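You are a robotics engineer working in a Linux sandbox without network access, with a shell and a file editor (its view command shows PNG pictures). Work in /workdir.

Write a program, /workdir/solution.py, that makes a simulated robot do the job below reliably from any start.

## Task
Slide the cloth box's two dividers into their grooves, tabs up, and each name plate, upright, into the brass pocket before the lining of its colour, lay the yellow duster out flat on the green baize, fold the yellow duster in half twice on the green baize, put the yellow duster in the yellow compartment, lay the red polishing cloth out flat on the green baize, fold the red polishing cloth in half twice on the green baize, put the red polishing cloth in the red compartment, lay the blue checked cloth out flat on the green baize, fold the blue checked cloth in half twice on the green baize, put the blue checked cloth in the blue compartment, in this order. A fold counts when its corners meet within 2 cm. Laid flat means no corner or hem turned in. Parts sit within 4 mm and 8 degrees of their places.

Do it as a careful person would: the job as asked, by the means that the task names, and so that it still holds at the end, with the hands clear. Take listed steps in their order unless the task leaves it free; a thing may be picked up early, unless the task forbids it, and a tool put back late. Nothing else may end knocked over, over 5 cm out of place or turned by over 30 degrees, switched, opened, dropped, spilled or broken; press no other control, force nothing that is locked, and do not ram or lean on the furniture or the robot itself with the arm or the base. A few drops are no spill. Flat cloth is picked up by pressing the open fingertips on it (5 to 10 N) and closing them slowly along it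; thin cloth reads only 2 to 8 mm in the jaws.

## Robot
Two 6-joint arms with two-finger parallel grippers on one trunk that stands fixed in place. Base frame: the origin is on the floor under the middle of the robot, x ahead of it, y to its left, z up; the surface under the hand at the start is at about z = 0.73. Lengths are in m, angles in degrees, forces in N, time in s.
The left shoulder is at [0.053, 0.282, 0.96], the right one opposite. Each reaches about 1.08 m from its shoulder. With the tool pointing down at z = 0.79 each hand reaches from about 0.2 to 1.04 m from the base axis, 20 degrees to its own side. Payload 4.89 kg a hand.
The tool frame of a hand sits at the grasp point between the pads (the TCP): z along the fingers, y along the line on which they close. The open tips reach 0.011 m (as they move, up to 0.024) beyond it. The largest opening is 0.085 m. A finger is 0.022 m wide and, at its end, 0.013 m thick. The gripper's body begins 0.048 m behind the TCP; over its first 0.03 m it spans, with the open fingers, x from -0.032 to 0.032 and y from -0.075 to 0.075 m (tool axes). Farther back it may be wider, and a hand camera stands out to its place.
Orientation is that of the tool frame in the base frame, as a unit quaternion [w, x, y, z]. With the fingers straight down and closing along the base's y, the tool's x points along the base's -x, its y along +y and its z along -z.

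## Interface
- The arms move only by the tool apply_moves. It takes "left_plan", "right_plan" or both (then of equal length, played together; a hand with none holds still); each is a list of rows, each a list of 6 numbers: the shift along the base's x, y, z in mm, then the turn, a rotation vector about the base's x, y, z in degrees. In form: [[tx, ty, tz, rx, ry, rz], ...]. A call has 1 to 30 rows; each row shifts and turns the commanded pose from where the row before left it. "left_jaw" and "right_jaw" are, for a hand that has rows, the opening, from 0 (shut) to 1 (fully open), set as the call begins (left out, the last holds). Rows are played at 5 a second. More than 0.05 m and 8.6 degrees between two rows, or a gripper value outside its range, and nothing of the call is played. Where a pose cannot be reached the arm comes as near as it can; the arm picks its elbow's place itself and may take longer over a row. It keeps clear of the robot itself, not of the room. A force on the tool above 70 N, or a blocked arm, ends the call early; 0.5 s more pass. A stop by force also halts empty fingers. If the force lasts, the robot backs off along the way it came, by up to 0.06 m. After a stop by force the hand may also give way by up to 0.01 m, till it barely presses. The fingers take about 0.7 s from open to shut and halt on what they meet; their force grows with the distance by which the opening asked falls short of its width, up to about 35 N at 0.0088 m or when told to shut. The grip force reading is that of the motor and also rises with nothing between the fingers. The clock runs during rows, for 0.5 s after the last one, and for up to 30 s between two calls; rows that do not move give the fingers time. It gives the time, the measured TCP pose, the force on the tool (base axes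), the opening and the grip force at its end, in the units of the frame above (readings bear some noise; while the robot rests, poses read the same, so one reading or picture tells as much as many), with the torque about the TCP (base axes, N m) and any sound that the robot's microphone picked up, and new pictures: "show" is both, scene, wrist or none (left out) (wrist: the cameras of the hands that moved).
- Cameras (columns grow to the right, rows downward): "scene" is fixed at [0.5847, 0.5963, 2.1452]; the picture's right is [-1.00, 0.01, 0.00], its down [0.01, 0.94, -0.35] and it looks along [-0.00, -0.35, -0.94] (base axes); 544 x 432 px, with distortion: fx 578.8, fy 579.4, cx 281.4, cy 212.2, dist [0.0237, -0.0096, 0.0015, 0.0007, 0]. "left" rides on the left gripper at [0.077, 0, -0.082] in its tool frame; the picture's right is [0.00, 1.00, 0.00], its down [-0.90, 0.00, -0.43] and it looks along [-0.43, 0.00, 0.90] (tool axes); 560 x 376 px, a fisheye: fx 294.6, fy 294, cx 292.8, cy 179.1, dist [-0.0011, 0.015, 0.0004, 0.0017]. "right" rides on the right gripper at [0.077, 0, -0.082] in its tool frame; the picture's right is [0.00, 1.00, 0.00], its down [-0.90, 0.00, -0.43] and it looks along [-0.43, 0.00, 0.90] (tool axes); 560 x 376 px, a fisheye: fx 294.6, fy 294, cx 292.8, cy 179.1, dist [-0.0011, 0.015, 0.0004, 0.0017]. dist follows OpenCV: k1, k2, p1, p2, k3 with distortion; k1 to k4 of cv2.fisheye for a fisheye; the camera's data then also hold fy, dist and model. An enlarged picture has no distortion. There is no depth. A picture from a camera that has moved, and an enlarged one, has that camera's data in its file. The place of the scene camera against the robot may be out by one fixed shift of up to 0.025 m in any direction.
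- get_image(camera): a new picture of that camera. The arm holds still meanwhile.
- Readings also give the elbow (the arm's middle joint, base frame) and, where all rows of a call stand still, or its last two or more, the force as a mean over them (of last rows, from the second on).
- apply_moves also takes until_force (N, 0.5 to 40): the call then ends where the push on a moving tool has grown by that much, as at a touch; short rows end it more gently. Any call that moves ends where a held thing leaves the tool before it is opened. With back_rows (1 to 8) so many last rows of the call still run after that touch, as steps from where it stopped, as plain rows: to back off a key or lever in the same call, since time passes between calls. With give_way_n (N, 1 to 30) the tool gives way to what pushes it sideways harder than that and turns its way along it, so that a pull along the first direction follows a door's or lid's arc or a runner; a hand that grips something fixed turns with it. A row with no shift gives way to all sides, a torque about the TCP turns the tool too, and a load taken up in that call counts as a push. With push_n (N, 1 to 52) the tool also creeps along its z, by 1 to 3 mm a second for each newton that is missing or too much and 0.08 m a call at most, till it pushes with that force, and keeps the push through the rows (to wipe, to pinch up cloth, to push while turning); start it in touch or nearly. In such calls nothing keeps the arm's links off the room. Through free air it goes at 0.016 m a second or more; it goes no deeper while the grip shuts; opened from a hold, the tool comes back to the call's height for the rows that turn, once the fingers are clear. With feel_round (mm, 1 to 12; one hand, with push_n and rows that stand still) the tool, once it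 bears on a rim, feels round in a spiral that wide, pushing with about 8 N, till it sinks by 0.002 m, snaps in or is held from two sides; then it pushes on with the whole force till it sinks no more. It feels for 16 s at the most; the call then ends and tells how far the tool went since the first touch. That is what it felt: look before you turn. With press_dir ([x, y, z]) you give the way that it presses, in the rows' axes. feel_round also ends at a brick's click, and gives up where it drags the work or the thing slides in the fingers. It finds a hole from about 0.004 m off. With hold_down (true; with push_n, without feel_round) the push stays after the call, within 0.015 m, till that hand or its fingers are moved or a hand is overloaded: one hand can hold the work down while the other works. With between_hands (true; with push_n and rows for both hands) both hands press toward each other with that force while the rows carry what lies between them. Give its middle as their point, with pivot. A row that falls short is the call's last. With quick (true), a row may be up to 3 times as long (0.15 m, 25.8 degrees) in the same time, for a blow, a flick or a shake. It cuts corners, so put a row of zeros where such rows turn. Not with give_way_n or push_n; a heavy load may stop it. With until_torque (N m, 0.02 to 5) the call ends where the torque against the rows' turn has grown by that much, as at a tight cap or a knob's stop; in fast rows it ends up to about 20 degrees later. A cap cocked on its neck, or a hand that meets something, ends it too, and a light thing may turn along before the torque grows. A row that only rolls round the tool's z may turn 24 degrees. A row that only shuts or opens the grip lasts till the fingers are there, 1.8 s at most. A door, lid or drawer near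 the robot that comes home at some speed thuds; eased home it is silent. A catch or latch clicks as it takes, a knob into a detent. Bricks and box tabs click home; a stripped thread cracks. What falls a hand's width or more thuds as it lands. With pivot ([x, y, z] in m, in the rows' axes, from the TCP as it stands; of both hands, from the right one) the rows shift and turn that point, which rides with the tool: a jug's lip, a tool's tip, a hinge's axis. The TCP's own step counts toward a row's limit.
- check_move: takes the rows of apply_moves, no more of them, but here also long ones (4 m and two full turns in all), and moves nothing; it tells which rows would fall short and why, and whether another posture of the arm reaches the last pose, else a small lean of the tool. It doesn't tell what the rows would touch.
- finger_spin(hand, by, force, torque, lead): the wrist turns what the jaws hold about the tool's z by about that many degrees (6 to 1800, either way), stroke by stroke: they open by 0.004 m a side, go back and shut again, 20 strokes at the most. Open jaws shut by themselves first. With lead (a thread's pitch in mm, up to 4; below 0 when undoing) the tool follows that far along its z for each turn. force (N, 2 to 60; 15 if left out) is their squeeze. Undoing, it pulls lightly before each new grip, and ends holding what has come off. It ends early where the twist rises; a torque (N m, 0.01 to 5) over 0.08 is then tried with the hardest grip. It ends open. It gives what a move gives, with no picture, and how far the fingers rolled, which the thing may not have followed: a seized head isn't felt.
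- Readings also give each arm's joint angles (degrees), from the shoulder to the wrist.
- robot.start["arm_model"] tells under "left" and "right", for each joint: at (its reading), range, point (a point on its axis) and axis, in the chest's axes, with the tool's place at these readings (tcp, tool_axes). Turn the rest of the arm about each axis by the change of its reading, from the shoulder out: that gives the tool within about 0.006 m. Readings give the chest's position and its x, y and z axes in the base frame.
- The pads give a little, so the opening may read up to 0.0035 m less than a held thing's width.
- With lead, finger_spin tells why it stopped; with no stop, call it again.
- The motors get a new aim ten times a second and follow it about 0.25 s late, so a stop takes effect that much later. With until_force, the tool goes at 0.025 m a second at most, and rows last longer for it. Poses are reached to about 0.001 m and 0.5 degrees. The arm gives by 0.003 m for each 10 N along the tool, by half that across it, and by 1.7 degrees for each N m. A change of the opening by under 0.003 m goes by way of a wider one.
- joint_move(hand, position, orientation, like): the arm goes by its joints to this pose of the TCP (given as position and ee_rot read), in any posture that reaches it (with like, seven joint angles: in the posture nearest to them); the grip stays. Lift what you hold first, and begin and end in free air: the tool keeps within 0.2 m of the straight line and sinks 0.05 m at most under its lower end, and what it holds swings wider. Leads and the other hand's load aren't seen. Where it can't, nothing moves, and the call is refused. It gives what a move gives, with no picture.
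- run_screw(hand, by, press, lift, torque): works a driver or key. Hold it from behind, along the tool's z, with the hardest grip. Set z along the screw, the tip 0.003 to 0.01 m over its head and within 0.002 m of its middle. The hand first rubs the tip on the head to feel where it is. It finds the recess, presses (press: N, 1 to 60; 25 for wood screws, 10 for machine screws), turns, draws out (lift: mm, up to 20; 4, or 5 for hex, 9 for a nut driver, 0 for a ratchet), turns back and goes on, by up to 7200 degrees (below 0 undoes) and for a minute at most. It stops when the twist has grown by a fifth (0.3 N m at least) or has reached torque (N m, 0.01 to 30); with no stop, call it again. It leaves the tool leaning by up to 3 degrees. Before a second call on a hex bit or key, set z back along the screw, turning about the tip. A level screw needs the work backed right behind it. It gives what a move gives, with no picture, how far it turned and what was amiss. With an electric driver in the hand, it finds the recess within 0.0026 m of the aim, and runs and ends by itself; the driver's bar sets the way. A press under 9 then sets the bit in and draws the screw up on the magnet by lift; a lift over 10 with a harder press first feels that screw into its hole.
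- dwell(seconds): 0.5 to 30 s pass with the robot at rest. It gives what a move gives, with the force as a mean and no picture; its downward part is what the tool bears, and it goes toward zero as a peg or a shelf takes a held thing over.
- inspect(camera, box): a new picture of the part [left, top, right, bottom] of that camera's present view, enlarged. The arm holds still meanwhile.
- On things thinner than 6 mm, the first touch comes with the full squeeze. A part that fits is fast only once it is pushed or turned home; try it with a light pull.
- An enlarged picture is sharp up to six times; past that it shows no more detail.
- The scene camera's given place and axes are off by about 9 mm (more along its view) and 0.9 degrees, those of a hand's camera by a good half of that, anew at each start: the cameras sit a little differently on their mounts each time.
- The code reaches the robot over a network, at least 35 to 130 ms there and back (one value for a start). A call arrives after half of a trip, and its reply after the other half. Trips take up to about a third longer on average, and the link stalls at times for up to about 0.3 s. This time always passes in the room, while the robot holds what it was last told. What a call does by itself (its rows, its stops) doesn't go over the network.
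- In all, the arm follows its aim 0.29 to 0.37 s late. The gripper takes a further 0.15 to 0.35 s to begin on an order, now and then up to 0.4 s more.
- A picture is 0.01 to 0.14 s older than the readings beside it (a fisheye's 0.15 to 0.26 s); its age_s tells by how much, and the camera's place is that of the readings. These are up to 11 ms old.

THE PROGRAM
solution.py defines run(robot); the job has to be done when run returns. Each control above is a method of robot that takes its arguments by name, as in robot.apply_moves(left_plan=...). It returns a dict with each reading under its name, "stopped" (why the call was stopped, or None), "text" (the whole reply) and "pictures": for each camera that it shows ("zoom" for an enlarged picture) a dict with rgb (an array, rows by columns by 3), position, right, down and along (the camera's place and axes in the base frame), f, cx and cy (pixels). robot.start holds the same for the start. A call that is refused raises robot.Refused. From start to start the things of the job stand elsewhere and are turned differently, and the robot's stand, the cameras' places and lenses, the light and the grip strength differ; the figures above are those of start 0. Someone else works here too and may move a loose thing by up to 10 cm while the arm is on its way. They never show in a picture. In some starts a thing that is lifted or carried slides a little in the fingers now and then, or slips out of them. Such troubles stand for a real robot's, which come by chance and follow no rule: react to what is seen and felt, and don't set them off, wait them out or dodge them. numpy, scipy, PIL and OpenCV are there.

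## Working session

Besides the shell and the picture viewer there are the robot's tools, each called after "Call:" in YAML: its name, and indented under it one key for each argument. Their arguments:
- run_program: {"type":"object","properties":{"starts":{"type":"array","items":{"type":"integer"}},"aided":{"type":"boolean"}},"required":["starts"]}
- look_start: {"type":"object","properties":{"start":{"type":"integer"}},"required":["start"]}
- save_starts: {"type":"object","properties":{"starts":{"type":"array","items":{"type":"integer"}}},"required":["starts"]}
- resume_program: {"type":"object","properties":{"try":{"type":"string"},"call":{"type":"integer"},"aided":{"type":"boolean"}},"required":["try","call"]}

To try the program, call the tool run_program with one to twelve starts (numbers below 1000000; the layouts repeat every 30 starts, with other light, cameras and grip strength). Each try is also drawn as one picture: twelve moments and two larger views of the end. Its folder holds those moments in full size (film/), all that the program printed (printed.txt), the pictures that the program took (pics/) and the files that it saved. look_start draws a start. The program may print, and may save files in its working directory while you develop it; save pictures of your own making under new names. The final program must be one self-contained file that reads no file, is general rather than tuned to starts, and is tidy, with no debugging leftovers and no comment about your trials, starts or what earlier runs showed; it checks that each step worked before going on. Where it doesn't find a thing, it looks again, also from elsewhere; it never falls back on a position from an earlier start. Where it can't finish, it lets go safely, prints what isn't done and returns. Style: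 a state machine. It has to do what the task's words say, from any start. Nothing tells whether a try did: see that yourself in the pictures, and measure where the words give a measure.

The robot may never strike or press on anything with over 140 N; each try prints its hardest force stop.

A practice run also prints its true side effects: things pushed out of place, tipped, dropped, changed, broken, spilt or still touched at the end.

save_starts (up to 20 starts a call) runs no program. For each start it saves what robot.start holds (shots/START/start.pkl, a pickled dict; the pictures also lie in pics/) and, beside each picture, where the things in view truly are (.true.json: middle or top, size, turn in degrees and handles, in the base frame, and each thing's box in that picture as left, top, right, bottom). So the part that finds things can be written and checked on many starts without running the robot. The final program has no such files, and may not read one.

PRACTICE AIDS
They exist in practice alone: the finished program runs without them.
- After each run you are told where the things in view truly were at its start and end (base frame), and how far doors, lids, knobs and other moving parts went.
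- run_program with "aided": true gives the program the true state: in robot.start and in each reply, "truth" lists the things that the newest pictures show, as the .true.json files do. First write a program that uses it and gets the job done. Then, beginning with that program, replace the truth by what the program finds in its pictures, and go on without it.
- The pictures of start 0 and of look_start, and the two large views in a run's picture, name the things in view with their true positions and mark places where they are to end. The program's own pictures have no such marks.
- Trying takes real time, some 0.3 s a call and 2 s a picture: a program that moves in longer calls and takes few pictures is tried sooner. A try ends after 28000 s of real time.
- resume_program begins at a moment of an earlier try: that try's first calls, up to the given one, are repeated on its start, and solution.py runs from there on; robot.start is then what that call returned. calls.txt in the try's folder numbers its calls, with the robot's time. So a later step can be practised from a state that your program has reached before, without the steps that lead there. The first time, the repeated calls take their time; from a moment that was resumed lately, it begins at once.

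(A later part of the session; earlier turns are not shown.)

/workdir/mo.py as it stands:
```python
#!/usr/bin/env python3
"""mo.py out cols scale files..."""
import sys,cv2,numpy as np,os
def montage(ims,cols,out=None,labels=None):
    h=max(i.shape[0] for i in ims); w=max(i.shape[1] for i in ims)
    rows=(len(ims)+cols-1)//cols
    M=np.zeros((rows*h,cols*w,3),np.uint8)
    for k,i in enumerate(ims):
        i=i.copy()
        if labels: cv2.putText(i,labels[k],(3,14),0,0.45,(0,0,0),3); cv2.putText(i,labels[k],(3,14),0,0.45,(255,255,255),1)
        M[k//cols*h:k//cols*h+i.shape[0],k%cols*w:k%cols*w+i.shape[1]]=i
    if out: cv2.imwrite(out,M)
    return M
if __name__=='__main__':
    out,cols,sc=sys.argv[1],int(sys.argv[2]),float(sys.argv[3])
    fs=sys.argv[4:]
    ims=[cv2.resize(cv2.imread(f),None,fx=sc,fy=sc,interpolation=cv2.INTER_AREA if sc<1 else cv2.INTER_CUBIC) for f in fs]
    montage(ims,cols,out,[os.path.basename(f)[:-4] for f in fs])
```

```bash
cd /workdir && cat exp/common.py dev/dbg.py exp/cl.py dev/fake.py dev/lay.py
```

```text
import pickle, os
def setup(robot):
    if 'arm_model' not in robot.start or 'left_position' not in robot.start:
        st=pickle.load(open(f'/workdir/shots/{start_number()}/start.pkl','rb'))
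        r=robot.apply_moves(left_plan=[[0]*6])
        r['arm_model']=st['arm_model']; r['chest position']=st['chest position']; robot.start=r
    body=Body(robot); table=Table(body)
    f=f'/workdir/dev/cal/{start_number()}.pkl'
    if os.path.exists(f):
        m,table.middle,table.level,table.near=pickle.load(open(f,'rb')); body.mounts.update(m); body.wall=table.near+TABLE_DEPTH-0.01
    else:
        table.survey(); dbg_save(f,(body.mounts,table.middle,table.level,table.near))
    return body,table
def scene(body,table,half=0.3):
    v=View('scene',pickle.load(open(f'/workdir/shots/{start_number()}/start.pkl','rb'))['pictures']['scene'])
    c=v.project(table.at(0,0,0.03)); r=half*v.focal[0]/np.linalg.norm(v.pose.p-table.at(0,0))
    return body.look('scene',[max(c[0]-r*1.25,0),max(c[1]-r,0),min(c[0]+r*1.25,543),min(c[1]+r,431)])
def plan_image(view,table,name,marks=(),half=(0.2,0.26),centre=None):
    c=table.middle if centre is None else centre[:2]
    plan=Plan(c-half,c+half,table.level+0.002,0.001)
    im=np.ascontiguousarray(view.colours(plan.points))
    for m in marks: cv2.circle(im,tuple(int(x) for x in plan.pixel(m)),5,(255,0,255),1)
    dbg_image(name,im[::-1,::-1])
def outline(view,table,colour,centre=None,half=(0.2,0.26)):
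    c=table.middle if centre is None else centre[:2]
    plan=Plan(c-half,c+half,table.level+0.002,0.001)
    m=biggest_patch(morph(morph(coloured(view.colours(plan.points),colour),cv2.MORPH_CLOSE,7),cv2.MORPH_OPEN,3))
    cs,_=cv2.findContours(m.astype(np.uint8),cv2.RETR_EXTERNAL,cv2.CHAIN_APPROX_NONE)
    return plan.place(max(cs,key=len)[:,0]),m.sum()*1e-6
def pinch(body,table,poses,width=0.04,high=0.05):
    hands=list(poses)
    table.send({h:Pose(at(p.p,table.level+0.125),p.r) for h,p in poses.items()},jaws={h:width for h in hands})
    body.travel({h:[Pose(at(p.p,table.level+high),p.r)] for h,p in poses.items()},step=0.03)
    for h in hands:
        body.shift({h:-(high-0.015)*UP},step=0.005,until_force=4)
    body.stay(hands,2,push_n=7)
    body.stay(hands,2,jaw=0,push_n=7)

def tail(o,r=0.03):
    k=np.argmin(o[:,0]); n=len(o)
    def walk(s):
        j=k
        while np.linalg.norm(o[j%n]-o[k])<r: j+=s
        return unit(o[j%n]-o[k])
    a,b=walk(1),walk(-1)
    dbg('tail',o[k],np.degrees(np.arccos(a@b)))
    return o[k],unit(a+b)
def grip_pose(body,hand,p,d,z):
    best=None
    for off in (90,-90):
        yaw=wrap(heading(d)+off)
        c=abs(wrap(yaw-body.outward(hand,p)))+0.5*abs(wrap(-135*SIDE[hand]+off-body.outward(hand,p)))
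        if best is None or c<best[0]: best=(c,yaw,off)
    return body.stance(hand,at(p,z),best[1]),best[2]
def lay_two(body,table,off,name,final=False,start=0.17,inw=135):
    x0=table.near-table.middle[0]-0.06
    def P(h,x,d,z): return Pose(table.at(x,SIDE[h]*d/2,z),pointing(wrap(-inw*SIDE[h]+off[h])))
    up={h:Pose(at(body.pose(h).p,table.level+0.30),body.pose(h).r) for h in HANDS}
    mid=(up['left'].p+up['right'].p)/2
    up={h:Pose(mid+unit(up[h].p-mid)*0.10,up[h].r) for h in HANDS}
    body.travel({h:[up[h],P(h,x0,0.2,0.33)] for h in HANDS},step=0.035)
    body.shift({h:[0,0.075*SIDE[h],0] for h in HANDS},step=0.005,until_force=3)
    body.stay(HANDS,2)
    d=body.pose('left').p[1]-body.pose('right').p[1]; dbg('taut',d,body.force('left'),body.force('right'))
    d-=0.006
    scene(body,table)
    body.travel({h:[P(h,x0,d,0.11),P(h,x0+0.06,d,0.06)] for h in HANDS},step=0.04)
    body.travel({h:[P(h,0.08,d,0.05),P(h,0.115,d,0.032)] for h in HANDS},step=0.03)
    return d
def top_view(body,table,h,name):
    table.send({h:body.viewpoint(h,table.at(-0.0,0.0),0.39,0,13,10,-90*SIDE[h])},rest=2,jaws={h:WIDEST})
    v=body.look(h); plan_image(v,table,name); return v

def own(body,h):
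    return body.look(h,[293-75,179-25,293+75,179+125])
def watch(body,table,h,p,az,dist=0.2,lean=55):
    """hand h looks at p from the side, pointing toward az"""
    pose=body.viewpoint(h,p,dist,az,12,lean,az)
    table.send({h:pose},rest=2,jaws={h:WIDEST})
def zoom_at(body,h,p,half=0.06):
    v=View(h,body.robot.start['pictures'][h]) if False else None
    pose=body.pose(h); R=pose.r
    cam=Pose(pose(CAMERA),R@np.array([[0,1,0],[-0.9,0,-0.43],[-0.43,0,0.9]]).T)
    c=cam.inverse()(p); r=np.hypot(c[0],c[1]); a=np.arctan2(r,c[2]); px=c[:2]/r*a*294+[290,182]
    w=half/np.linalg.norm(c)*294
    return body.look(h,[max(px[0]-w*1.4,0),max(px[1]-w,0),min(px[0]+w*1.4,559),min(px[1]+w,375)])
def take_tail(body,table,h,colour,off,name,w=0.045,inset=0.026):
    for k in range(3):
        v=top_view(body,table,h,name); o,area=outline(v,table,colour)
        tip,d=tail(o)
        pose,off[h]=grip_pose(body,h,tip+inset*d,d,table.level+0.025)
        pinch(body,table,{h:pose},w)
        body.shift({h:0.06*UP},step=0.02); own(body,h)
        dbg('grip',body.opening(h))
        if body.opening(h)>0.0006: return
def heap(body,table,h,colour,c):
    table.send({OTHER[h]:None,h:body.viewpoint(h,at(c,table.level),0.33,0,14)},rest=2,jaws={h:WIDEST})
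    v=body.look(h); o,area=outline(v,table,colour,c,(0.17,0.14)); m=o.mean(0)
    k=np.argmax(np.linalg.norm(o-m,axis=1)); d=unit(m-o[k]); p=o[k]+0.025*d
    yaw=wrap(heading(d)+90,180)
    pinch(body,table,{h:Pose(at(p,0),pointing(yaw))},0.045)
    r=body.pose(h).r; y=0.09*SIDE[h]
    x0=table.near-table.middle[0]-0.06
    body.travel({h:[body.stance(h,at(p,table.level+0.40),yaw),Pose(table.at(x0,y,0.40),pointing(0))]})
    body.travel({h:[Pose(table.at(x0,y,0.12),pointing(0)),Pose(table.at(x0+0.06,y,0.06),pointing(0)),Pose(table.at(0.13,y,0.08),pointing(0)),Pose(table.at(0.15,y+0.03*SIDE[h],0.20),pointing(0))]},step=0.04)
def corner_at(o,k,r=0.03):
    n=len(o); out=[]
    for s in (1,-1):
        j=k
        while np.linalg.norm(o[j%n]-o[k])<r: j+=s
        u=unit(o[j%n]-o[k])
        while abs(j-k)<n//2:
            j+=s; pts=o[np.arange(k,j,s)%n]-o[k]; w=unit(pts[-1])
            if np.abs(pts@across(w)).max()>0.005: break
            u=w; L=np.linalg.norm(pts[-1])
        out.append((u,np.linalg.norm(o[j%n]-o[k])))
    return out
def heap(body,table,h,colour,c):
    table.send({OTHER[h]:None,h:body.viewpoint(h,at(c,table.level),0.33,0,14)},rest=2,jaws={h:WIDEST})
    v=body.look(h); o,area=outline(v,table,colour,c,(0.17,0.14)); m=o.mean(0)
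    k=np.argmax(np.linalg.norm(o-m,axis=1)); d=unit(m-o[k]); p=o[k]+0.018*d
    yaw=wrap(heading(d)+90,180); off=round(wrap(yaw-heading(d)))
    plan_image(v,table,'heap',[p],(0.17,0.14),c)
    pinch(body,table,{h:Pose(at(p,0),pointing(yaw))},0.045)
    s=SIDE[h]; x0=table.near-table.middle[0]-0.05; R=pointing(0)
    body.travel({h:[body.stance(h,at(p,table.level+0.38),yaw),Pose(table.at(x0,-0.08*s,0.38),R)]})
    body.travel({h:[Pose(table.at(x0,-0.1*s,0.12),R),Pose(table.at(x0+0.06,-0.08*s,0.06),R),Pose(table.at(0.11,0.2*s,0.06),R)]},step=0.045)
    return off
def take(body,table,h,colour,off,name,hem=False,w=0.045,inset=0.02):
    for k in range(3):
        v=top_view(body,table,h,name); o,area=outline(v,table,colour)
        k=np.argmax(np.linalg.norm(o-body.pose(OTHER[h]).p[:2],axis=1)) if hem else np.argmin(o[:,0])
        (u1,l1),(u2,l2)=sorted(corner_at(o,k),key=lambda e:-e[1]); d=unit(u1+u2); p=o[k]+inset*d
        dbg('tail',o[k],np.degrees(np.arccos(u1@u2)),l1,l2,'dist',np.linalg.norm(o[k]-body.pose(OTHER[h]).p[:2]))
        if hem:
            d=unit(u2-u1*(u1@u2)); p=o[k]+u1*min(0.085,l1-0.025)+0.012*d
        plan_image(v,table,name+'m',[p]); 
        pose,off[h]=grip_pose(body,h,p,d,table.level+0.025)
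        pinch(body,table,{h:pose},w)
        body.shift({h:0.06*UP},step=0.03); own(body,h)
        dbg('grip',body.opening(h))
        if body.opening(h)>0.0006: return
def lay_two(body,table,off,d0,z_end=0.032,x_end=0.10):
    x0=table.near-table.middle[0]-0.05
    def P(h,x,d,z): return Pose(table.at(x,SIDE[h]*d/2,z),pointing(wrap(-135*SIDE[h]+off[h])))
    mid=(body.pose('left').p+body.pose('right').p)/2
    up={h:Pose(at(mid+unit(at(body.pose(h).p-mid,0))*0.10,table.level+0.27),body.pose(h).r) for h in HANDS}
    body.travel({h:[up[h],P(h,x0,0.2,0.30)] for h in HANDS},step=0.045)
    body.shift({h:[0,0.075*SIDE[h],0] for h in HANDS},step=0.005,until_force=2)
    d=body.pose('left').p[1]-body.pose('right').p[1]; dbg('taut',d,body.force('left'),body.force('right'))
    d-=0.008
    body.travel({h:[P(h,x0,d,0.13),P(h,x0+0.06,d,0.07),P(h,x_end,d,z_end)] for h in HANDS},step=0.04)
    return d
def top_view(body,table,h,name):
    table.send({h:body.viewpoint(h,table.at(-0.015,0.0),0.39,0,13,8,-90*SIDE[h])},rest=2,jaws={h:WIDEST})
    v=body.look(h); return v
def square(v,table,colour,name):
    o,area=outline(v,table,colour)
    box=cv2.boxPoints(cv2.minAreaRect((o*1000).astype(np.float32)))/1000
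    c=box.mean(0); box=np.array(sorted(box,key=lambda p:heading(p-c)))  # near-right, far-right, far-left, near-left
    dbg(name,'area',area,'sides',[round(np.linalg.norm(a-b),4) for a,b in sides(box)],'gaps',[round(np.linalg.norm(o-b,axis=1).min(),4) for b in box],'centre',c-table.middle)
    plan_image(v,table,name,box)
    return box
import os, pickle, sys, time, re
import numpy as np, cv2
np.set_printoptions(precision=4, suppress=True, linewidth=220)
_S = {"log": None, "n": 0, "t0": time.time(), "t": 0, "v": 0, "im": 0, "off": False}
def dbg(*a):
    if _S["off"]:
        if _S["off"] == "print": print(*a)
        return
    if _S["log"] is None: _S["log"] = open("log.txt", "a")
    print(f"[c{_S['n']} t{_S['t']:.0f} r{time.time()-_S['t0']:.0f}]", *a, file=_S["log"], flush=True)
def dbg_call(body, plans, jaws, options):
    r = body.readings; _S["n"] += 1; _S["t"] = r["t"]
    extra = [l[:170] for l in r["text"].split("\n") if not l.startswith(("left_", "right_", "t:", "chest", "left joints", "right joints", "stops so far"))]
    o = ""
    for k, p in plans.items():
        h = k[:-5]
        o += f" {h[0].upper()}{len(p)} {np.array(r[h+'_position'])} F{r.get(h+'_mean force', r[h+'_contact_force'])} T{r[h+'_wrist_torque']} w{r[h+'_opening']*1000:.1f}"
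    for h, g in (_S.pop("goal", None) or {}).items():
        o += f" err{h[0]}{np.round((np.array(r[h+'_position']) - g) * 1000, 1)}"
    dbg("  mv", o, options or "", extra or "")
def dbg_view(camera, picture, mount, grip=None):
    _S["n"] += 1; _S["v"] += 1
    os.makedirs("views", exist_ok=True)
    p = dict(picture); p["rgb"] = cv2.imencode(".png", p["rgb"])[1]
    pickle.dump((camera, p, mount, grip and (grip[0].p, grip[0].r, grip[1])), open(f"views/{_S['n']:04d}.pkl", "wb"))
    dbg("  look", camera)
def load_view(f):
    camera, p, mount, *g = pickle.load(open(f, "rb")); p["rgb"] = cv2.imdecode(p["rgb"], 1)
    load_view.grip = g[0] if g else None
    return camera, p, mount
def dbg_image(name, rgb):
    if _S["off"]:
        _S["last"] = rgb; return
    os.makedirs("dbg", exist_ok=True); _S["im"] += 1
    cv2.imwrite(f"dbg/{_S['n']:04d}_{_S['im']:03d}_{name}.jpg", np.ascontiguousarray(np.clip(rgb, 0, 255).astype(np.uint8)[..., ::-1]), [cv2.IMWRITE_JPEG_QUALITY, 92])
def start_number():
    m = re.search(r"start(\d+)", os.getcwd()); return int(m.group(1)) if m else -1
def dbg_save(name, obj):
    pickle.dump(obj, open(name, "wb"))

def get_view(L, f):
    c, p, m = load_view(f); g = load_view.grip
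    if len(m) == 6:
        m = np.r_[m, pickle.load(open("/workdir/dev/cal/gains.pkl", "rb"))[int(re.search(r"start(\d+)", f).group(1)), c]]
    return L.View(c, p, m[:6], m[6:], g and (L.Pose(g[0], g[1]), g[2]))
def dbg_outline(name, outline, marks=(), text=""):
    im = np.ascontiguousarray(outline.picture).astype(np.uint8); P = outline.plan
    px = lambda p: tuple(int(round(v)) for v in P.pixel(p))
    for c in getattr(outline, "corners", []):
        for u, L in c.legs: cv2.line(im, px(c.tip), px(c.tip + u * L), (255, 255, 255), 1)
    for m in marks: cv2.circle(im, px(m), 7, (255, 0, 255), 2)
    im = np.ascontiguousarray(im[::-1, ::-1])
    cv2.putText(im, f"{text} {outline.area:.4f}", (4, im.shape[0] - 6), 0, 0.6, (0, 0, 0), 3)
    cv2.putText(im, f"{text} {outline.area:.4f}", (4, im.shape[0] - 6), 0, 0.6, (255, 255, 255), 1)
    dbg_image(name, im)
def dbg_goal(body, paths):
    _S["goal"] = {h: p[-1].p for h, p in paths.items()}
def spy(name, hand="left"):
    if _S.get("spy"): _S["spy"](name, hand)
def dbg_fit(views, edges, place, finds):
    _S["fit"] = (views, edges, place, finds)
def fit_picture(k=0, scale=1):
    views, edges, place, finds = _S["fit"]; v = views[k]
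    im = cv2.resize(v.rgb.astype(np.uint8), None, fx=scale, fy=scale, interpolation=cv2.INTER_CUBIC); P = lambda p: np.round(((p + 0.5) * scale - 0.5) * 16).astype(np.int32)
    for i in set(finds[k][:, 0].astype(int)) | {i for i, e in enumerate(edges) if e.hull is None}:
        cv2.polylines(im, [P(v.project(place(np.linspace(edges[i].a, edges[i].b, 10))))], False, (0, 255, 255), 1, cv2.LINE_AA, 4)
    for r in finds[k]: cv2.circle(im, tuple(int(x) for x in P(r[2:4])), 16, (255, 0, 255), -1, cv2.LINE_AA, 4)
    return im
def dbg_shot(name, k=0):
    im = fit_picture(k); s = 560 / im.shape[1]
    dbg_image(name, cv2.resize(im, None, fx=s, fy=s, interpolation=cv2.INTER_AREA))
def note_truth(reply):
    for t in reply.get("truth") or []:
        _S.setdefault("T", {}).setdefault(t["name"], [])
    for name in {t["name"] for t in reply.get("truth") or []}:
        _S["T"][name] = [t for t in reply["truth"] if t["name"] == name]
def off_truth(name, place):
    T = _S.get("T", {}); p = place.p
    if "divider" in name: name = "divider"
    if name == "cloth box":
        if name not in T: return None
        t = T[name][0]; p = place([0, -0.007, 0.025])
    else:
        if not T.get(name): return None
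        t = min(T[name], key=lambda t: np.linalg.norm(np.array(t["centre"]) - p)); p = place([0, 0, t["size"][2] / 2])
    per = 360 if name == "cloth box" else 180
    return "off", np.round((p - t["centre"]) * 1000, 1).tolist(), round((place.yaw - t["yaw"] + (90 if name in ("divider", "slotted block") else 0) + per / 2) % per - per / 2, 1), t.get("tilt")
def truth_of(colour):
    for t in _S.get('truth') or []:
        if t['name'].startswith(colour) and ('cloth' in t['name'] or 'duster' in t['name']): return {k:v for k,v in t.items() if k not in ('name','box')}
def true_obstacles(body,table):
    from lay import truth
    T=truth(start_number()%30); c=np.array(T['yellow compartment']['top']); box=Pose.flat(c[0],c[1],table.level,T['cloth box']['yaw'])
    B=lambda P,x,y,hx,hy,h:(P*Pose([x,y,0]),np.array([hx,hy,h]))
    O=body.obstacles
    O['box']=[B(box,0,0,0.269,0.0955,0.05)]+[B(box,x,-0.1,0.0435,0.0095,0.026) for x in (-0.176,0,0.176)]+[B(box,x,-0.0965,0.035,0.008,0.07) for x in (-0.176,0,0.176)]
    for k in ('slotted block','plate block'):
        if k in T:
            t=T[k]; O[k]=[B(Pose.flat(*t['centre'][:2],table.level,t['yaw']),0,0,t['size'][0]/2,t['size'][1]/2,0.07)]
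    return box,T
def find(cloth):
    body,table,colour=cloth.body,cloth.table,cloth.colour
    h='right' if colour=='blue' else 'left'
    c=table.at(*{'yellow':(-0.04,0.36),'red':(0.23,0.36),'blue':(0,-0.28)}[colour]); views=[]
    for k,d in enumerate((0.07,-0.07)):
        table.send({OTHER[h]:None,h:body.viewpoint(h,c,0.36,0,14).shifted([0,d,0])},rest=2,jaws={h:WIDEST}); views.append(body.look(h))
    plan=Plan(c[:2]-0.18,c[:2]+0.18,table.level+0.008,0.001)
    ok=table.free(plan,views)
    if colour=='yellow': ok&=plan.points[...,0]<table.middle[0]+0.13
    return Outline(views,colour,plan,ok)
def state(o,colour,name):
    q=o.quadrilateral(); sd=np.array([np.linalg.norm(a-b) for a,b in sides(q)]); cs=[o.corner_near(p,0.02) for p in q]
    dbg(name,colour,'area',round(o.area,4),'sides',sd,'stray',round(o.straying(q),4),[c and (round(c.angle),round(c.blunt*1000)) for c in cs],truth_of(colour))
    return q,sd,cs
def flat(o,colour):
    q,sd,cs=state(o,colour,'state')
    return sd.min()>0.255 and o.straying(q)<0.013 and o.area>0.07
def closeups(cloth,pts,name):
    body,table=cloth.body,cloth.table
    body.shift({h:0.03*UP for h in HANDS}); ims=[]
    for h in HANDS:
        v=body.look(h)
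        p=min(pts,key=lambda p:np.linalg.norm(p-body.pose(h).p[:2])); c=v.project(at(p,table.level+0.004))
        z=body.look(h,[max(c[0]-75,0),max(c[1]-75,0),min(c[0]+75,559),min(c[1]+75,375)])
        plan=Plan(p-0.04,p+0.04,table.level+0.004,0.0004); im=np.ascontiguousarray(z.colours(plan.points))
        cv2.circle(im,tuple(int(x) for x in plan.pixel(p)),2,(255,0,255),-1); ims.append(im[::-1,::-1])
    dbg_image(name,np.vstack(ims))
def own2(body,name):
    ims=[body.look(h,[293-75,179-15,293+75,179+105]).rgb for h in HANDS]
    dbg_image(name,np.vstack([cv2.resize(i,(250,200),interpolation=cv2.INTER_AREA) for i in ims]))
def recover(cloth):
    body,table,pair=cloth.body,cloth.table,cloth.pair
    held=[h for h in HANDS if 0.0006<body.opening(h)<0.009]
    high=pair.present().height>0.05
    if len(held)==1 and high:
        h=held[0]; table.send({OTHER[h]:None}); cloth.trail(h)
    elif held and high:
        pair.move([Stand(*table.middle,0.04,90,0.2)]); body.stay(HANDS,1,jaw=0.04)
    else:
        body.stay(HANDS,1,jaw=0.03); body.shift({h:0.08*UP for h in HANDS})
def flatten(cloth,tries=9):
    colour=cloth.colour
    for n in range(4):
        try: cloth.trail(cloth.catch(find(cloth))); break
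        except Trouble as e: dbg('trouble',e)
    for n in range(tries):
        o=cloth.look()
        if flat(o,colour):
            dbg_outline(colour,o,[],'flat'); dbg('FLAT after',n); return o
        stand=None
        if o.area>0.021:
            for hold in holds(o,cloth.rng):
                stand=cloth.arrange(hold)
                if stand is not None: break
        try:
            if stand is None:
                dbg('hold one'); cloth.trail(cloth.catch(o))
            else:
                dbg_outline(colour,o,[hold.a,hold.b],hold.kind); dbg('hold',hold.kind,np.array(stand),'flip',None if hold.inward is None else bool(hold.inward@stand.front>0))
                cloth.lay(hold,stand)
        except Trouble as e:
            dbg('trouble',e); recover(cloth)
    raise Trouble('not flat')
def clear_away(cloth):
    """put the cloth out of the way (experiments only)"""
    body,table=cloth.body,cloth.table
    for k in range(4):
        try: h=cloth.catch(cloth.look()); break
        except Trouble as e: dbg('trouble',e)
    c=table.at(0.26,0.1*SIDE[h]-0.06)
    body.travel({h:[body.stance(h,at(body.pose(h).p,table.level+0.33),body.arms[h].yaw(body.pose(h))),body.stance(h,at(c,table.level+0.33)),body.stance(h,at(c,table.level+0.11))]})
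    body.stay([h],1,jaw=0.04); body.shift({h:0.08*UP})
def close(cloth,name):
    body,table=cloth.body,cloth.table; pair=cloth.pair
    body.shift({h:0.06*UP for h in HANDS}); pair.turns={h:0 for h in HANDS}; pair.leans=None
    body.hurry(pair.plan([Stand(*table.middle,0.13,90,0.2)],[WIDEST])[1],jaws={h:WIDEST for h in HANDS},rest=2); ims=[]
    plan=Plan(table.middle-(0.11,0.16),table.middle+(0.11,0.16),table.level+0.004,0.0006)
    a,b=[body.look(h).colours(plan.points) for h in HANDS]; n=a.shape[1]//2
    dbg_image(name,np.hstack([b[:,:n],a[:,n:]])[::-1,::-1])
BITE=0.032; GAP=0.012; W=BITE+GAP
def carry(cloth,box,edge,inward,bite,land):
    body,table=cloth.body,cloth.table; w=bite+0.012; point=edge+inward*(bite-w/2)
    comp=box*Pose([{'yellow':0,'red':-0.176,'blue':0.176}[cloth.colour],0,0]); way=comp.r[:2,1]; g=comp.p[:2]
    marks=[(-0.075,0.22),(-0.075,0.125),(-0.035,0.098),(0.015,0.045),(0.036,0.016)]
    best=None
    for h in HANDS:
        for off in (90,-90):
            try:
                r=turn(at(-across(inward),0)*4)@body.stance(h,at(point,table.level+0.02),heading(inward)+off).r
                yaw=heading(-way)+off
                r2=body.stance(h,at(g+way*0.06,table.level+0.04),yaw).r
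                path=[tips_at(at(g+way*a,table.level+z),r2,0) for a,z in marks]
                path=[p if body.reaches(h,p) else body.stance(h,p.p,yaw) for p in path]
            except Trouble: continue
            cost=3*np.linalg.norm(swing_and_twist(r)[0])+np.linalg.norm(swing_and_twist(r2)[0])+abs(body.arms[h].yaw(path[0])-body.arms[h].yaw(Pose(at(point,0.75),r)))/20+abs(wrap(yaw-body.outward(h,g)))/30
            if best is None or cost<best[0]: best=(cost,h,r,path)
    _,h,r,path=best; dbg('carry',h,swing_and_twist(path[-1].r))
    table.send({OTHER[h]:None}); table.send({h:tips_at(at(point,table.level+0.1),r,w)},jaws={h:w})
    body.travel({h:[tips_at(at(point,table.level+z),r,w) for z in (0.025,0.001)]},step=0.025); body.press([h]); body.sweep({h:-inward},w,0)
    point=edge+inward*bite
    body.travel({h:[tips_at(at(point+inward*a,table.level+z),r,0) for a,z in ((0.02,0.05),(0.07,0.13),(0.08,0.22))]},step=0.03); dbg('carry grip',body.opening(h))
    try: dbg_image('pk_hang',cv2.resize(zoom_at(body,OTHER[h],body.pose(h).p-0.09*UP,0.11).rgb,(420,300),interpolation=cv2.INTER_AREA))
    except Exception as e: dbg('nozoom',e)
    body.travel({h:path[:1]},step=0.035,rest=1); body.travel({h:path[1:]},step=0.02)
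    body.stay([h],1,jaw=0.018); body.shift({h:at(way*0.012,0.025)},step=0.012); body.shift({h:0.08*UP})
    table.send({h:body.viewpoint(h,comp.p,0.24,0,18)},jaws={h:WIDEST},rest=2)
    v=body.look(h); dbg('carried',truth_of(cloth.colour)); plan_image(v,table,'box',(),(0.11,0.11),comp.p)
def middle_of(o,u):
    mid=o.quadrilateral().mean(0); on=o.points[np.abs((o.points-mid)@across(u))<0.012]; d=(on-mid)@u
    return mid+u*np.median(d[d>0]),mid+u*np.median(d[d<0])
"""a kinematic stand-in for dry runs: perfect arms, flat painted world"""
import sys; sys.path.insert(0,'/workdir/dev')
import lib as L; from lib import *; from dbg import _S; _S['off']=True
import pickle; from lay import truth
RGB={'yellow':(200,160,40),'red':(170,50,55),'blue':(50,90,170),'green':(45,95,65)}
class Fake:
    class Refused(Exception): pass
    def __init__(s,n):
        s.start=pickle.load(open(f'/workdir/shots/{n}/start.pkl','rb')); s.r=dict(s.start); s.T=truth(n); s.polys=[]; s.t=0; s.calls=0
        s.P={h:Pose(s.r[h+'_position'],pointing()) for h in HANDS}; s.w={h:0.085 for h in HANDS}
        s.cam={h:s.P[h].inverse()*View(h,s.start['pictures'][h]).given for h in HANDS}; s.trace=[]
    def apply_moves(s,**k):
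        stopped=None
        for h in HANDS:
            rows=k.get(h+'_plan',[]); assert len(rows)<=30
            if 'until_force' in k and rows: rows=rows[:2]; stopped='touch'
            for r in rows:
                lim=3 if k.get('quick') else 1; assert np.linalg.norm(r[:3])<=50*lim+1e-6 and np.linalg.norm(r[3:])<=8.6*lim+1e-6,r
                s.P[h]=Pose(s.P[h].p+np.array(r[:3])/1000,turn(r[3:])@s.P[h].r)
            if h+'_jaw' in k: assert rows; s.w[h]=max(k[h+'_jaw']*0.085,0.003)
            x,y,z,w=Rotation.from_matrix(s.P[h].r).as_quat()
            s.r.update({h+'_position':s.P[h].p.tolist(),h+'_ee_rot':[w,x,y,z],h+'_opening':s.w[h],h+'_contact_force':[0,0,7 if 'push_n' in k else 0]})
        s.t+=0.7+0.2*max(len(k.get(h+'_plan',[])) for h in HANDS); s.calls+=1; s.r.update(stopped=stopped,t=s.t,text=''); s.trace.append(dict(s.P)); return dict(s.r)
    def check_move(s,**k): return {'text':'every row is in reach'}
    def get_image(s,camera):
        p=dict(s.start['pictures'][camera]); c=s.P[camera]*s.cam[camera]
        p.update(position=c.p,right=c.r[:,0],down=c.r[:,1],along=c.r[:,2]); v=View(camera,p); im=np.full((376,560,3),190,np.uint8)
        b=np.array(s.T['green baize']['top'][:2])
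        for col,poly in [('green',rectangle(*BAIZE_HALF,0,b))]+s.polys:
            pts=np.vstack([np.linspace(at(a,0.732),at(b,0.732),30) for a,b in sides(poly)]); cv2.fillPoly(im,[np.round(v.project(pts)*16).astype(np.int32)],RGB[col],cv2.LINE_AA,4)
        p['rgb']=im; return {'pictures':{camera:p}}
def make(n):
    R=Fake(n); body=Body(R); table=Table(body); T=R.T; table.middle=np.array(T['green baize']['top'][:2]); table.level=0.73; table.near=table.middle[0]-0.1675; body.wall=table.near+0.53
    c=np.array(T['yellow compartment']['top']); box=Pose.flat(c[0],c[1],table.level,T['cloth box']['yaw'])
    B=lambda P,x,y,hx,hy,h:(P*Pose([x,y,0]),np.array([hx,hy,h]))
    body.obstacles['box']=[B(box,0,0,0.269,0.0955,0.05)]+[B(box,x,-0.1,0.0435,0.0095,0.026) for x in (-0.176,0,0.176)]+[B(box,x,-0.0965,0.035,0.008,0.07) for x in (-0.176,0,0.176)]
    return body,table,T
import json,glob,numpy as np,pickle
def truth(n):
    T={}
    for f in glob.glob(f'/workdir/shots/{n}/**/*.true.json',recursive=True):
        d=json.load(open(f)); d=d if isinstance(d,list) else d.get('things',d)
        for t in d:
            k=t['name']; p=t.get('middle',t.get('top',t.get('centre')))
            if k=='divider':
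                T.setdefault(k,[])
                if not any(np.allclose(p,q['centre']) for q in T[k]): T[k].append(t)
            else: T[k]=t
    return T
if __name__=='__main__':
    for n in range(30):
        T=truth(n); b=np.array(T['green baize']['top'])
        def f(k):
            if k not in T: return ' '*20
            t=T[k]; p=np.array(t.get('middle',t.get('top',t.get('centre'))))-b
            return f"({p[0]:+.3f},{p[1]:+.3f},{t.get('yaw',0):+4.0f})"
        print(n,b[:2],f('cloth box'),f('slotted block'),f('plate block'),f('yellow duster'),f('red polishing cloth'),f('blue checked cloth'))
```

```bash
cd /workdir && ls runs | tail -30 && cat sh.sh && ls runs/024_start3 runs/024_start3/dbg && grep -v "  mv\|  look" runs/024_start3/log.txt | cut -c1-260 | head -70
```

```text
022_start0
022_start1
022_start19
022_start2
022_start26
022_start3
022_start4
022_start5
022_start6
022_start7
022_start8
022_start9
023_start0
023_start1
023_start19
023_start2
023_start26
023_start3
023_start4
023_start5
023_start6
023_start7
023_start8
023_start9
024_start0
024_start26
024_start3
024_start4
024_start7
024_start9
#!/bin/bash
# sh.sh cols scale globs...  -> v/a.png
c=$1; s=$2; shift; shift
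python3 /workdir/mo.py /workdir/v/a.png $c $s "$@"
runs/024_start3:
calls.txt
dbg
film
film.png
log.txt
pics
printed.txt
solution.py
views

runs/024_start3/dbg:
0014_001_block.jpg
0016_002_over.jpg
0025_003_gauge.jpg
0028_004_hover.jpg
0032_005_mouth.jpg
0043_006_block.jpg
0045_007_over.jpg
0054_008_gauge.jpg
0057_009_hover.jpg
0061_010_mouth.jpg
0073_011_block.jpg
0075_012_over.jpg
0084_013_gauge.jpg
0087_014_hover.jpg
0089_015_trouble.jpg
0095_016_block.jpg
0097_017_over.jpg
0106_018_gauge.jpg
0107_019_trouble.jpg
0113_020_block.jpg
0115_021_over.jpg
0124_022_gauge.jpg
0127_023_hover.jpg
0131_024_mouth.jpg
0134_025_blocked.jpg
0139_026_gauge.jpg
0140_027_trouble.jpg
0146_028_end.jpg
0146_029_end.jpg
[c0 t0 r2] check every row is in reach
[c3 t2 r5] check every row is in reach
[c6 t4 r14] search cloth box 0.7800434112548829 [0.7412 0.2765 0.7302] -90.00000000000001 ('off', [-2.8, 0.5, 0.2], 0.0, 0)
[c6 t4 r15] fit cloth box True [ 0.0984  2.0635 -0.0673] 152.0 227.0 [0.7433 0.2764 0.7302] -90.0673428536014 ('off', [-0.7, 0.4, 0.2], -0.1, 0)
[c6 t4 r17] search slotted block 0.880539059638977 [ 0.6092 -0.0715  0.7302] 174.0 ('off', [-3.8, 0.5, 0.2], 0.0, 0)
[c6 t4 r17] fit slotted block True [-3.7021 -0.5688  0.5569] 127.0 189.0 [ 0.6129 -0.0714  0.7302] 174.55692764025795 ('off', [-0.1, 0.6, 0.2], 0.6, 0)
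[c6 t4 r18] search plate block 0.8667930364608765 [ 0.4132 -0.1075  0.7302] -87.99999999999999 ('off', [3.2, 5.5, 0.2], 4.0, 0)
[c6 t4 r19] fit plate block True [ 3.479  -2.6469 -3.8485] 75.0 173.0 [ 0.4107 -0.1111  0.7302] -91.84852063852956 ('off', [0.7, 1.9, 0.2], 0.2, 0)
[c6 t4 r21] check every row is in reach
[c10 t14 r26] fit cloth box True [0.8615 3.0116 0.1057] 412.0 535.0 [0.7463 0.2755 0.7302] -89.96165285881405 ('off', [2.3, -0.5, 0.2], 0.0, 0)
[c10 t14 r26] check every row is in reach
[c14 t19 r32] fit slotted block True [-0.7117  1.6658 -0.1547] 142.0 269.0 [ 0.6135 -0.0731  0.7302] 174.40218228232345 ('off', [0.5, -1.1, 0.2], 0.4, 0)
[c14 t19 r32] grasp -11.050587580211161 left 0.006 (array([ 0., -0.,  0.]), -5.597817717676552) [0.     0.     0.0585]
[c14 t19 r32] check every row is in reach
[c16 t23 r36] fit slotted block True [ 0.1052 -1.4603  0.0656] 102.0 124.0 [ 0.6135 -0.0716  0.7302] 174.46782317536662 ('off', [0.5, 0.4, 0.2], 0.5, 0)
[c25 t38 r49] gauge [ 3.4119  7.8963 -0.3884 -5.2278] [78.  3.  2.  3. 20. 16.] [79.  3. 80.  3. 21. 16.] ('off', [-1.9, 0.5, 4.0], 0.2, 0)
[c28 t44 r55] fit cloth box True [-0.4163 -1.6679 -0.1728] 290.0 313.0 [0.7446 0.2759 0.7302] -90.13446523034784 ('off', [0.6, -0.1, 0.2], -0.1, 0)
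[c33 t51 r62] lowered divider 1 -0.003 [ 0.0006 -0.      0.0042]
[c38 t58 r66] pressed divider 1 True -0.0006740127112583316 [-0.3 -0.6  1.5]
[c39 t59 r67] SEATED divider 1 0 True
[c39 t59 r67] check every row is in reach
[c43 t63 r72] fit slotted block True [ 0.1985 -2.4204 -0.137 ] 172.0 269.0 [ 0.6136 -0.0692  0.7302] 174.3308625242576 ('off', [0.6, -0.2, 0.2], 0.3, 0)
[c43 t63 r72] grasp -10.658662992492086 left 0.006 (array([ 0., -0.,  0.]), -5.66913747574239) [0.     0.     0.0585]
[c43 t63 r73] check every row is in reach
[c45 t67 r76] fit slotted block True [-0.1903 -1.4004  0.063 ] 88.0 136.0 [ 0.6139 -0.0678  0.7302] 174.39385744310988 ('off', [0.9, 1.2, 0.2], 0.4, 0)
[c54 t82 r89] gauge [ 1.1271 -2.3613 -0.3503 -4.1287] [78.  3.  2.  3. 22. 16.] [80.  3. 80.  3. 23. 17.] ('off', [-1.7, 0.0, 3.8], -0.1, 0)
[c57 t88 r95] fit cloth box True [-0.148  -0.0504  0.0531] 227.0 284.0 [0.7446 0.2761 0.7302] -90.08140595575405 ('off', [-0.4, 0.1, 0.2], -0.1, 0)
[c62 t93 r100] lowered divider 2 -0.003 [-0.0011  0.0004  0.0475]
[c63 t98 r105] felt divider 2 [-0.0035  0.0011  0.0289] 
the left tool went since the first touch: [-0.0027, 0.0006, -0.016]
chest position: [-0.0001, -0.0001, 0.9601]
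chest axes: [[1.0, 0.0, 0.0], [0.0, 1.0, 0.0], [0.0, 0.0, 1.0]]
stopped in row 2 (left hand): it sank and bears again, or is held from two sides; the commanded pose is now the measured one
[c68 t104 r109] pressed divider 2 True 0.024033194516080325 [-1.4 -0.2  3. ]
[c69 t106 r110] SEATED divider 2 0 False
[c69 t106 r110] check every row is in reach
[c73 t110 r115] fit plate block True [ 0.8183 -0.7294 -0.0683] 150.0 238.0 [ 0.4099 -0.1119  0.7302] -91.91686012980325 ('off', [-0.1, 1.1, 0.2], 0.1, 0)
[c73 t110 r115] stock {'yellow name plate': array([0., 0., 1.]), 'red name plate': array([0., 1., 0.]), 'blue name plate': array([1., 0., 0.])}
[c73 t110 r116] grasp -2.0977174758542354 left 0.004 (array([ 0., -0.,  0.]), -91.91686012980325) [0.     0.     0.0604]
[c73 t110 r116] check every row is in reach
[c75 t114 r119] fit plate block True [-0.2748  0.0427  0.0621] 99.0 134.0 [ 0.41   -0.1116  0.7302] -91.85480175075361 ('off', [-0.0, 1.4, 0.2], 0.1, 0)
[c84 t129 r131] gauge [ 0.1961 -4.486  -0.1686 -6.3965] [ 3. 60. 37.  0. 56. 37.] [ 3. 60. 73.  3. 56. 50.] ('off', [-1.9, 0.2, 4.7], 0.1, 0)
[c87 t136 r138] fit cloth box True [0.1961 3.0988 0.0261] 101.0 155.0 [0.7477 0.2759 0.7302] -90.05530913162336 ('off', [2.7, -0.1, 0.2], -0.1, 0)
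[c88 t138 r139] TROUBLE yellow name plate the left hand did not get where it was sent
[c91 t142 r143] check every row is in reach
[c95 t147 r148] fit plate block True [0.1446 0.9125 0.5752] 152.0 238.0 [ 0.4109 -0.1118  0.7302] -91.2796015052086 ('off', [-0.1, 0.2, 0.2], -0.3, 0)
[c95 t147 r148] stock {'red name plate': array([0., 1., 0.]), 'blue name plate': array([1., 0., 0.])}
[c95 t147 r148] grasp -3.441980356574371 left 0.004 (array([ 0., -0.,  0.]), -91.2796015052086) [0.     0.     0.0604]
[c95 t147 r149] check every row is in reach
[c97 t152 r152] fit plate block True [-0.4131 -0.3007  0.0281] 78.0 108.0 [ 0.4106 -0.1114  0.7302] -91.25148609401134 ('off', [-0.4, 0.6, 0.2], -0.3, 0)
[c106 t167 r165] gauge [ 3.4633  0.9578  0.3306 -4.6835] [ 3.  0. 15.  0. 38. 35.] [ 3. 60. 74.  3. 55. 49.] ('off', [-1.5, -0.4, 22.7], -0.3, 0)
[c106 t167 r165] TROUBLE red name plate the red name plate was not made out in the hand
[c109 t170 r168] check every row is in reach
[c113 t175 r173] fit plate block True [ 0.5765 -2.3474  0.34  ] 174.0 237.0 [ 0.4082 -0.1119  0.7302] -90.91148968852826 ('off', [0.2, 0.1, 0.2], 0.1, 0)
[c113 t175 r173] stock {'blue name plate': array([0.92, 0.  , 0.  ])}
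[c113 t175 r174] grasp -3.6292035348386715 left 0.004 (array([ 0., -0.,  0.]), -90.91148968852826) [0.     0.     0.0604]
[c113 t175 r174] check every row is in reach
[c115 t179 r177] fit plate block True [ 3.1221 -0.5244 -0.013 ] 82.0 119.0 [ 0.4077 -0.115   0.7302] -90.9244801186784 ('off', [-0.3, -3.0, 0.2], 0.1, 0)
[c124 t195 r191] gauge [ 7.6961 -9.2722  0.3911 -4.2588] [ 3.  3.  0.  0. 59. 42.] [ 3. 62. 78.  3. 62. 53.] ('off', [-1.2, -0.1, 3.0], -0.2, 0)
[c127 t201 r199] fit cloth box True [-0.0384 -3.0443 -0.0001] 123.0 130.0 [0.7446 0.2759 0.7302] -90.05536336929204 ('off', [-0.4, -0.1, 0.2], -0.1, 0)
[c132 t207 r207] lowered blue name plate 0.01 [-0.0003  0.0008  0.0158]
[c133 t225 r226] felt blue name plate [-0.0003  0.0003  0.0156]  114.8, 89.9, -33.6]
right_elbow: [0.002, -0.3737, 1.3766]
left joints allow a turn about the tool's z of: [100.0, -240.0]
the left tool went since the first touch: [0.0, -0.0004, -0.0001]
chest position: [-0.0003, -0.0001, 0.96]
chest axes: [[1.0, 0.0, 0.0002], [0.0, 1.0, 0.0], [-0.0002, 0.0, 1.0]]
[c139 t232 r240] gauge [ 0.89   -4.4857  0.6746 -4.305 ] [ 0.  0.  0.  1. 54. 40.] [ 3. 59. 74.  3. 60. 52.] ('off', [-1.8, -0.3, -2.9], -0.2, 0)
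[c139 t232 r240] TROUBLE blue name plate the blue name plate was not made out in the hand
[c142 t238 r245] check every row is in reach
```

View /workdir/start0/pics/000_scene.png

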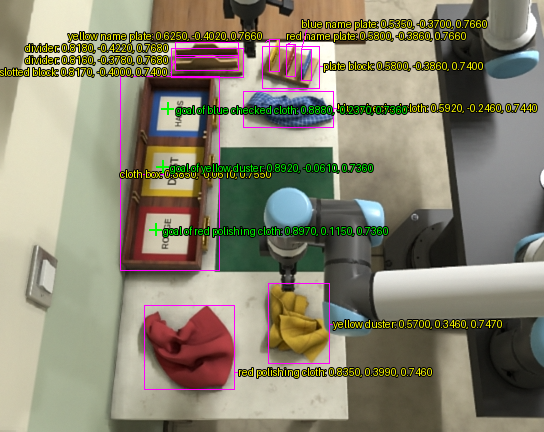

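```bash
cd /workdir && ./sh.sh 4 0.7 runs/024_start3/dbg/*gauge*.jpg runs/024_start7/dbg/*gauge*.jpg && cat dev/t_b.py && cat mo.py
```

```text
"""replay holder fits of a run offline"""
import sys,glob,pickle,re; sys.path[:0]=['/workdir/dev','/workdir']
from fake import *; import lib as L; from dbg import get_view,_S
_S['off']='print'
run=sys.argv[1]
for s in map(int,sys.argv[2:]):
    body,table,T=make(s); body.obstacles.clear(); _S['T']={k:(v if isinstance(v,list) else [v]) for k,v in T.items()}
    H={h.name:h for h in (Box(body,table),SlottedBlock(body,table),PlateBlock(body,table))}
    print('=====',s); pend=[]; n=0
    for l in open(f'/workdir/runs/{run}_start{s}/log.txt'):
        m=re.match(r'\[c(\d+) .*?\] +(look|fit|search|gauge|TROUBLE)\b ?(.*)',l)
        if not m: continue
        c,k,rest=int(m[1]),m[2],m[3]
        if k=='look': pend.append(c); continue
        if k in('gauge','TROUBLE'): pend=[]; continue
        name=next(x for x in H if rest.startswith(x))
        if k=='search' and n<3:
            n+=1; H[name].spot([get_view(L,f'/workdir/runs/{run}_start{s}/views/{i:04d}.pkl') for i in pend[:4]]); 
        elif k=='fit' and c>6 and pend and H[name].place:
            use=[i for i in pend if i>=c-2 and i>6][-2:]
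            vs=[get_view(L,f'/workdir/runs/{run}_start{s}/views/{i:04d}.pkl') for i in use]; print(use,end=' '); H[name].fit(vs); pend=[]
#!/usr/bin/env python3
"""mo.py out cols scale files..."""
import sys,cv2,numpy as np,os
def montage(ims,cols,out=None,labels=None):
    h=max(i.shape[0] for i in ims); w=max(i.shape[1] for i in ims)
    rows=(len(ims)+cols-1)//cols
    M=np.zeros((rows*h,cols*w,3),np.uint8)
    for k,i in enumerate(ims):
        i=i.copy()
        if labels: cv2.putText(i,labels[k],(3,14),0,0.45,(0,0,0),3); cv2.putText(i,labels[k],(3,14),0,0.45,(255,255,255),1)
        M[k//cols*h:k//cols*h+i.shape[0],k%cols*w:k%cols*w+i.shape[1]]=i
    if out: cv2.imwrite(out,M)
    return M
if __name__=='__main__':
    out,cols,sc=sys.argv[1],int(sys.argv[2]),float(sys.argv[3])
    fs=sys.argv[4:]
    ims=[cv2.resize(cv2.imread(f),None,fx=sc,fy=sc,interpolation=cv2.INTER_AREA if sc<1 else cv2.INTER_CUBIC) for f in fs]
    montage(ims,cols,out,[os.path.basename(f)[:-4] for f in fs])
```

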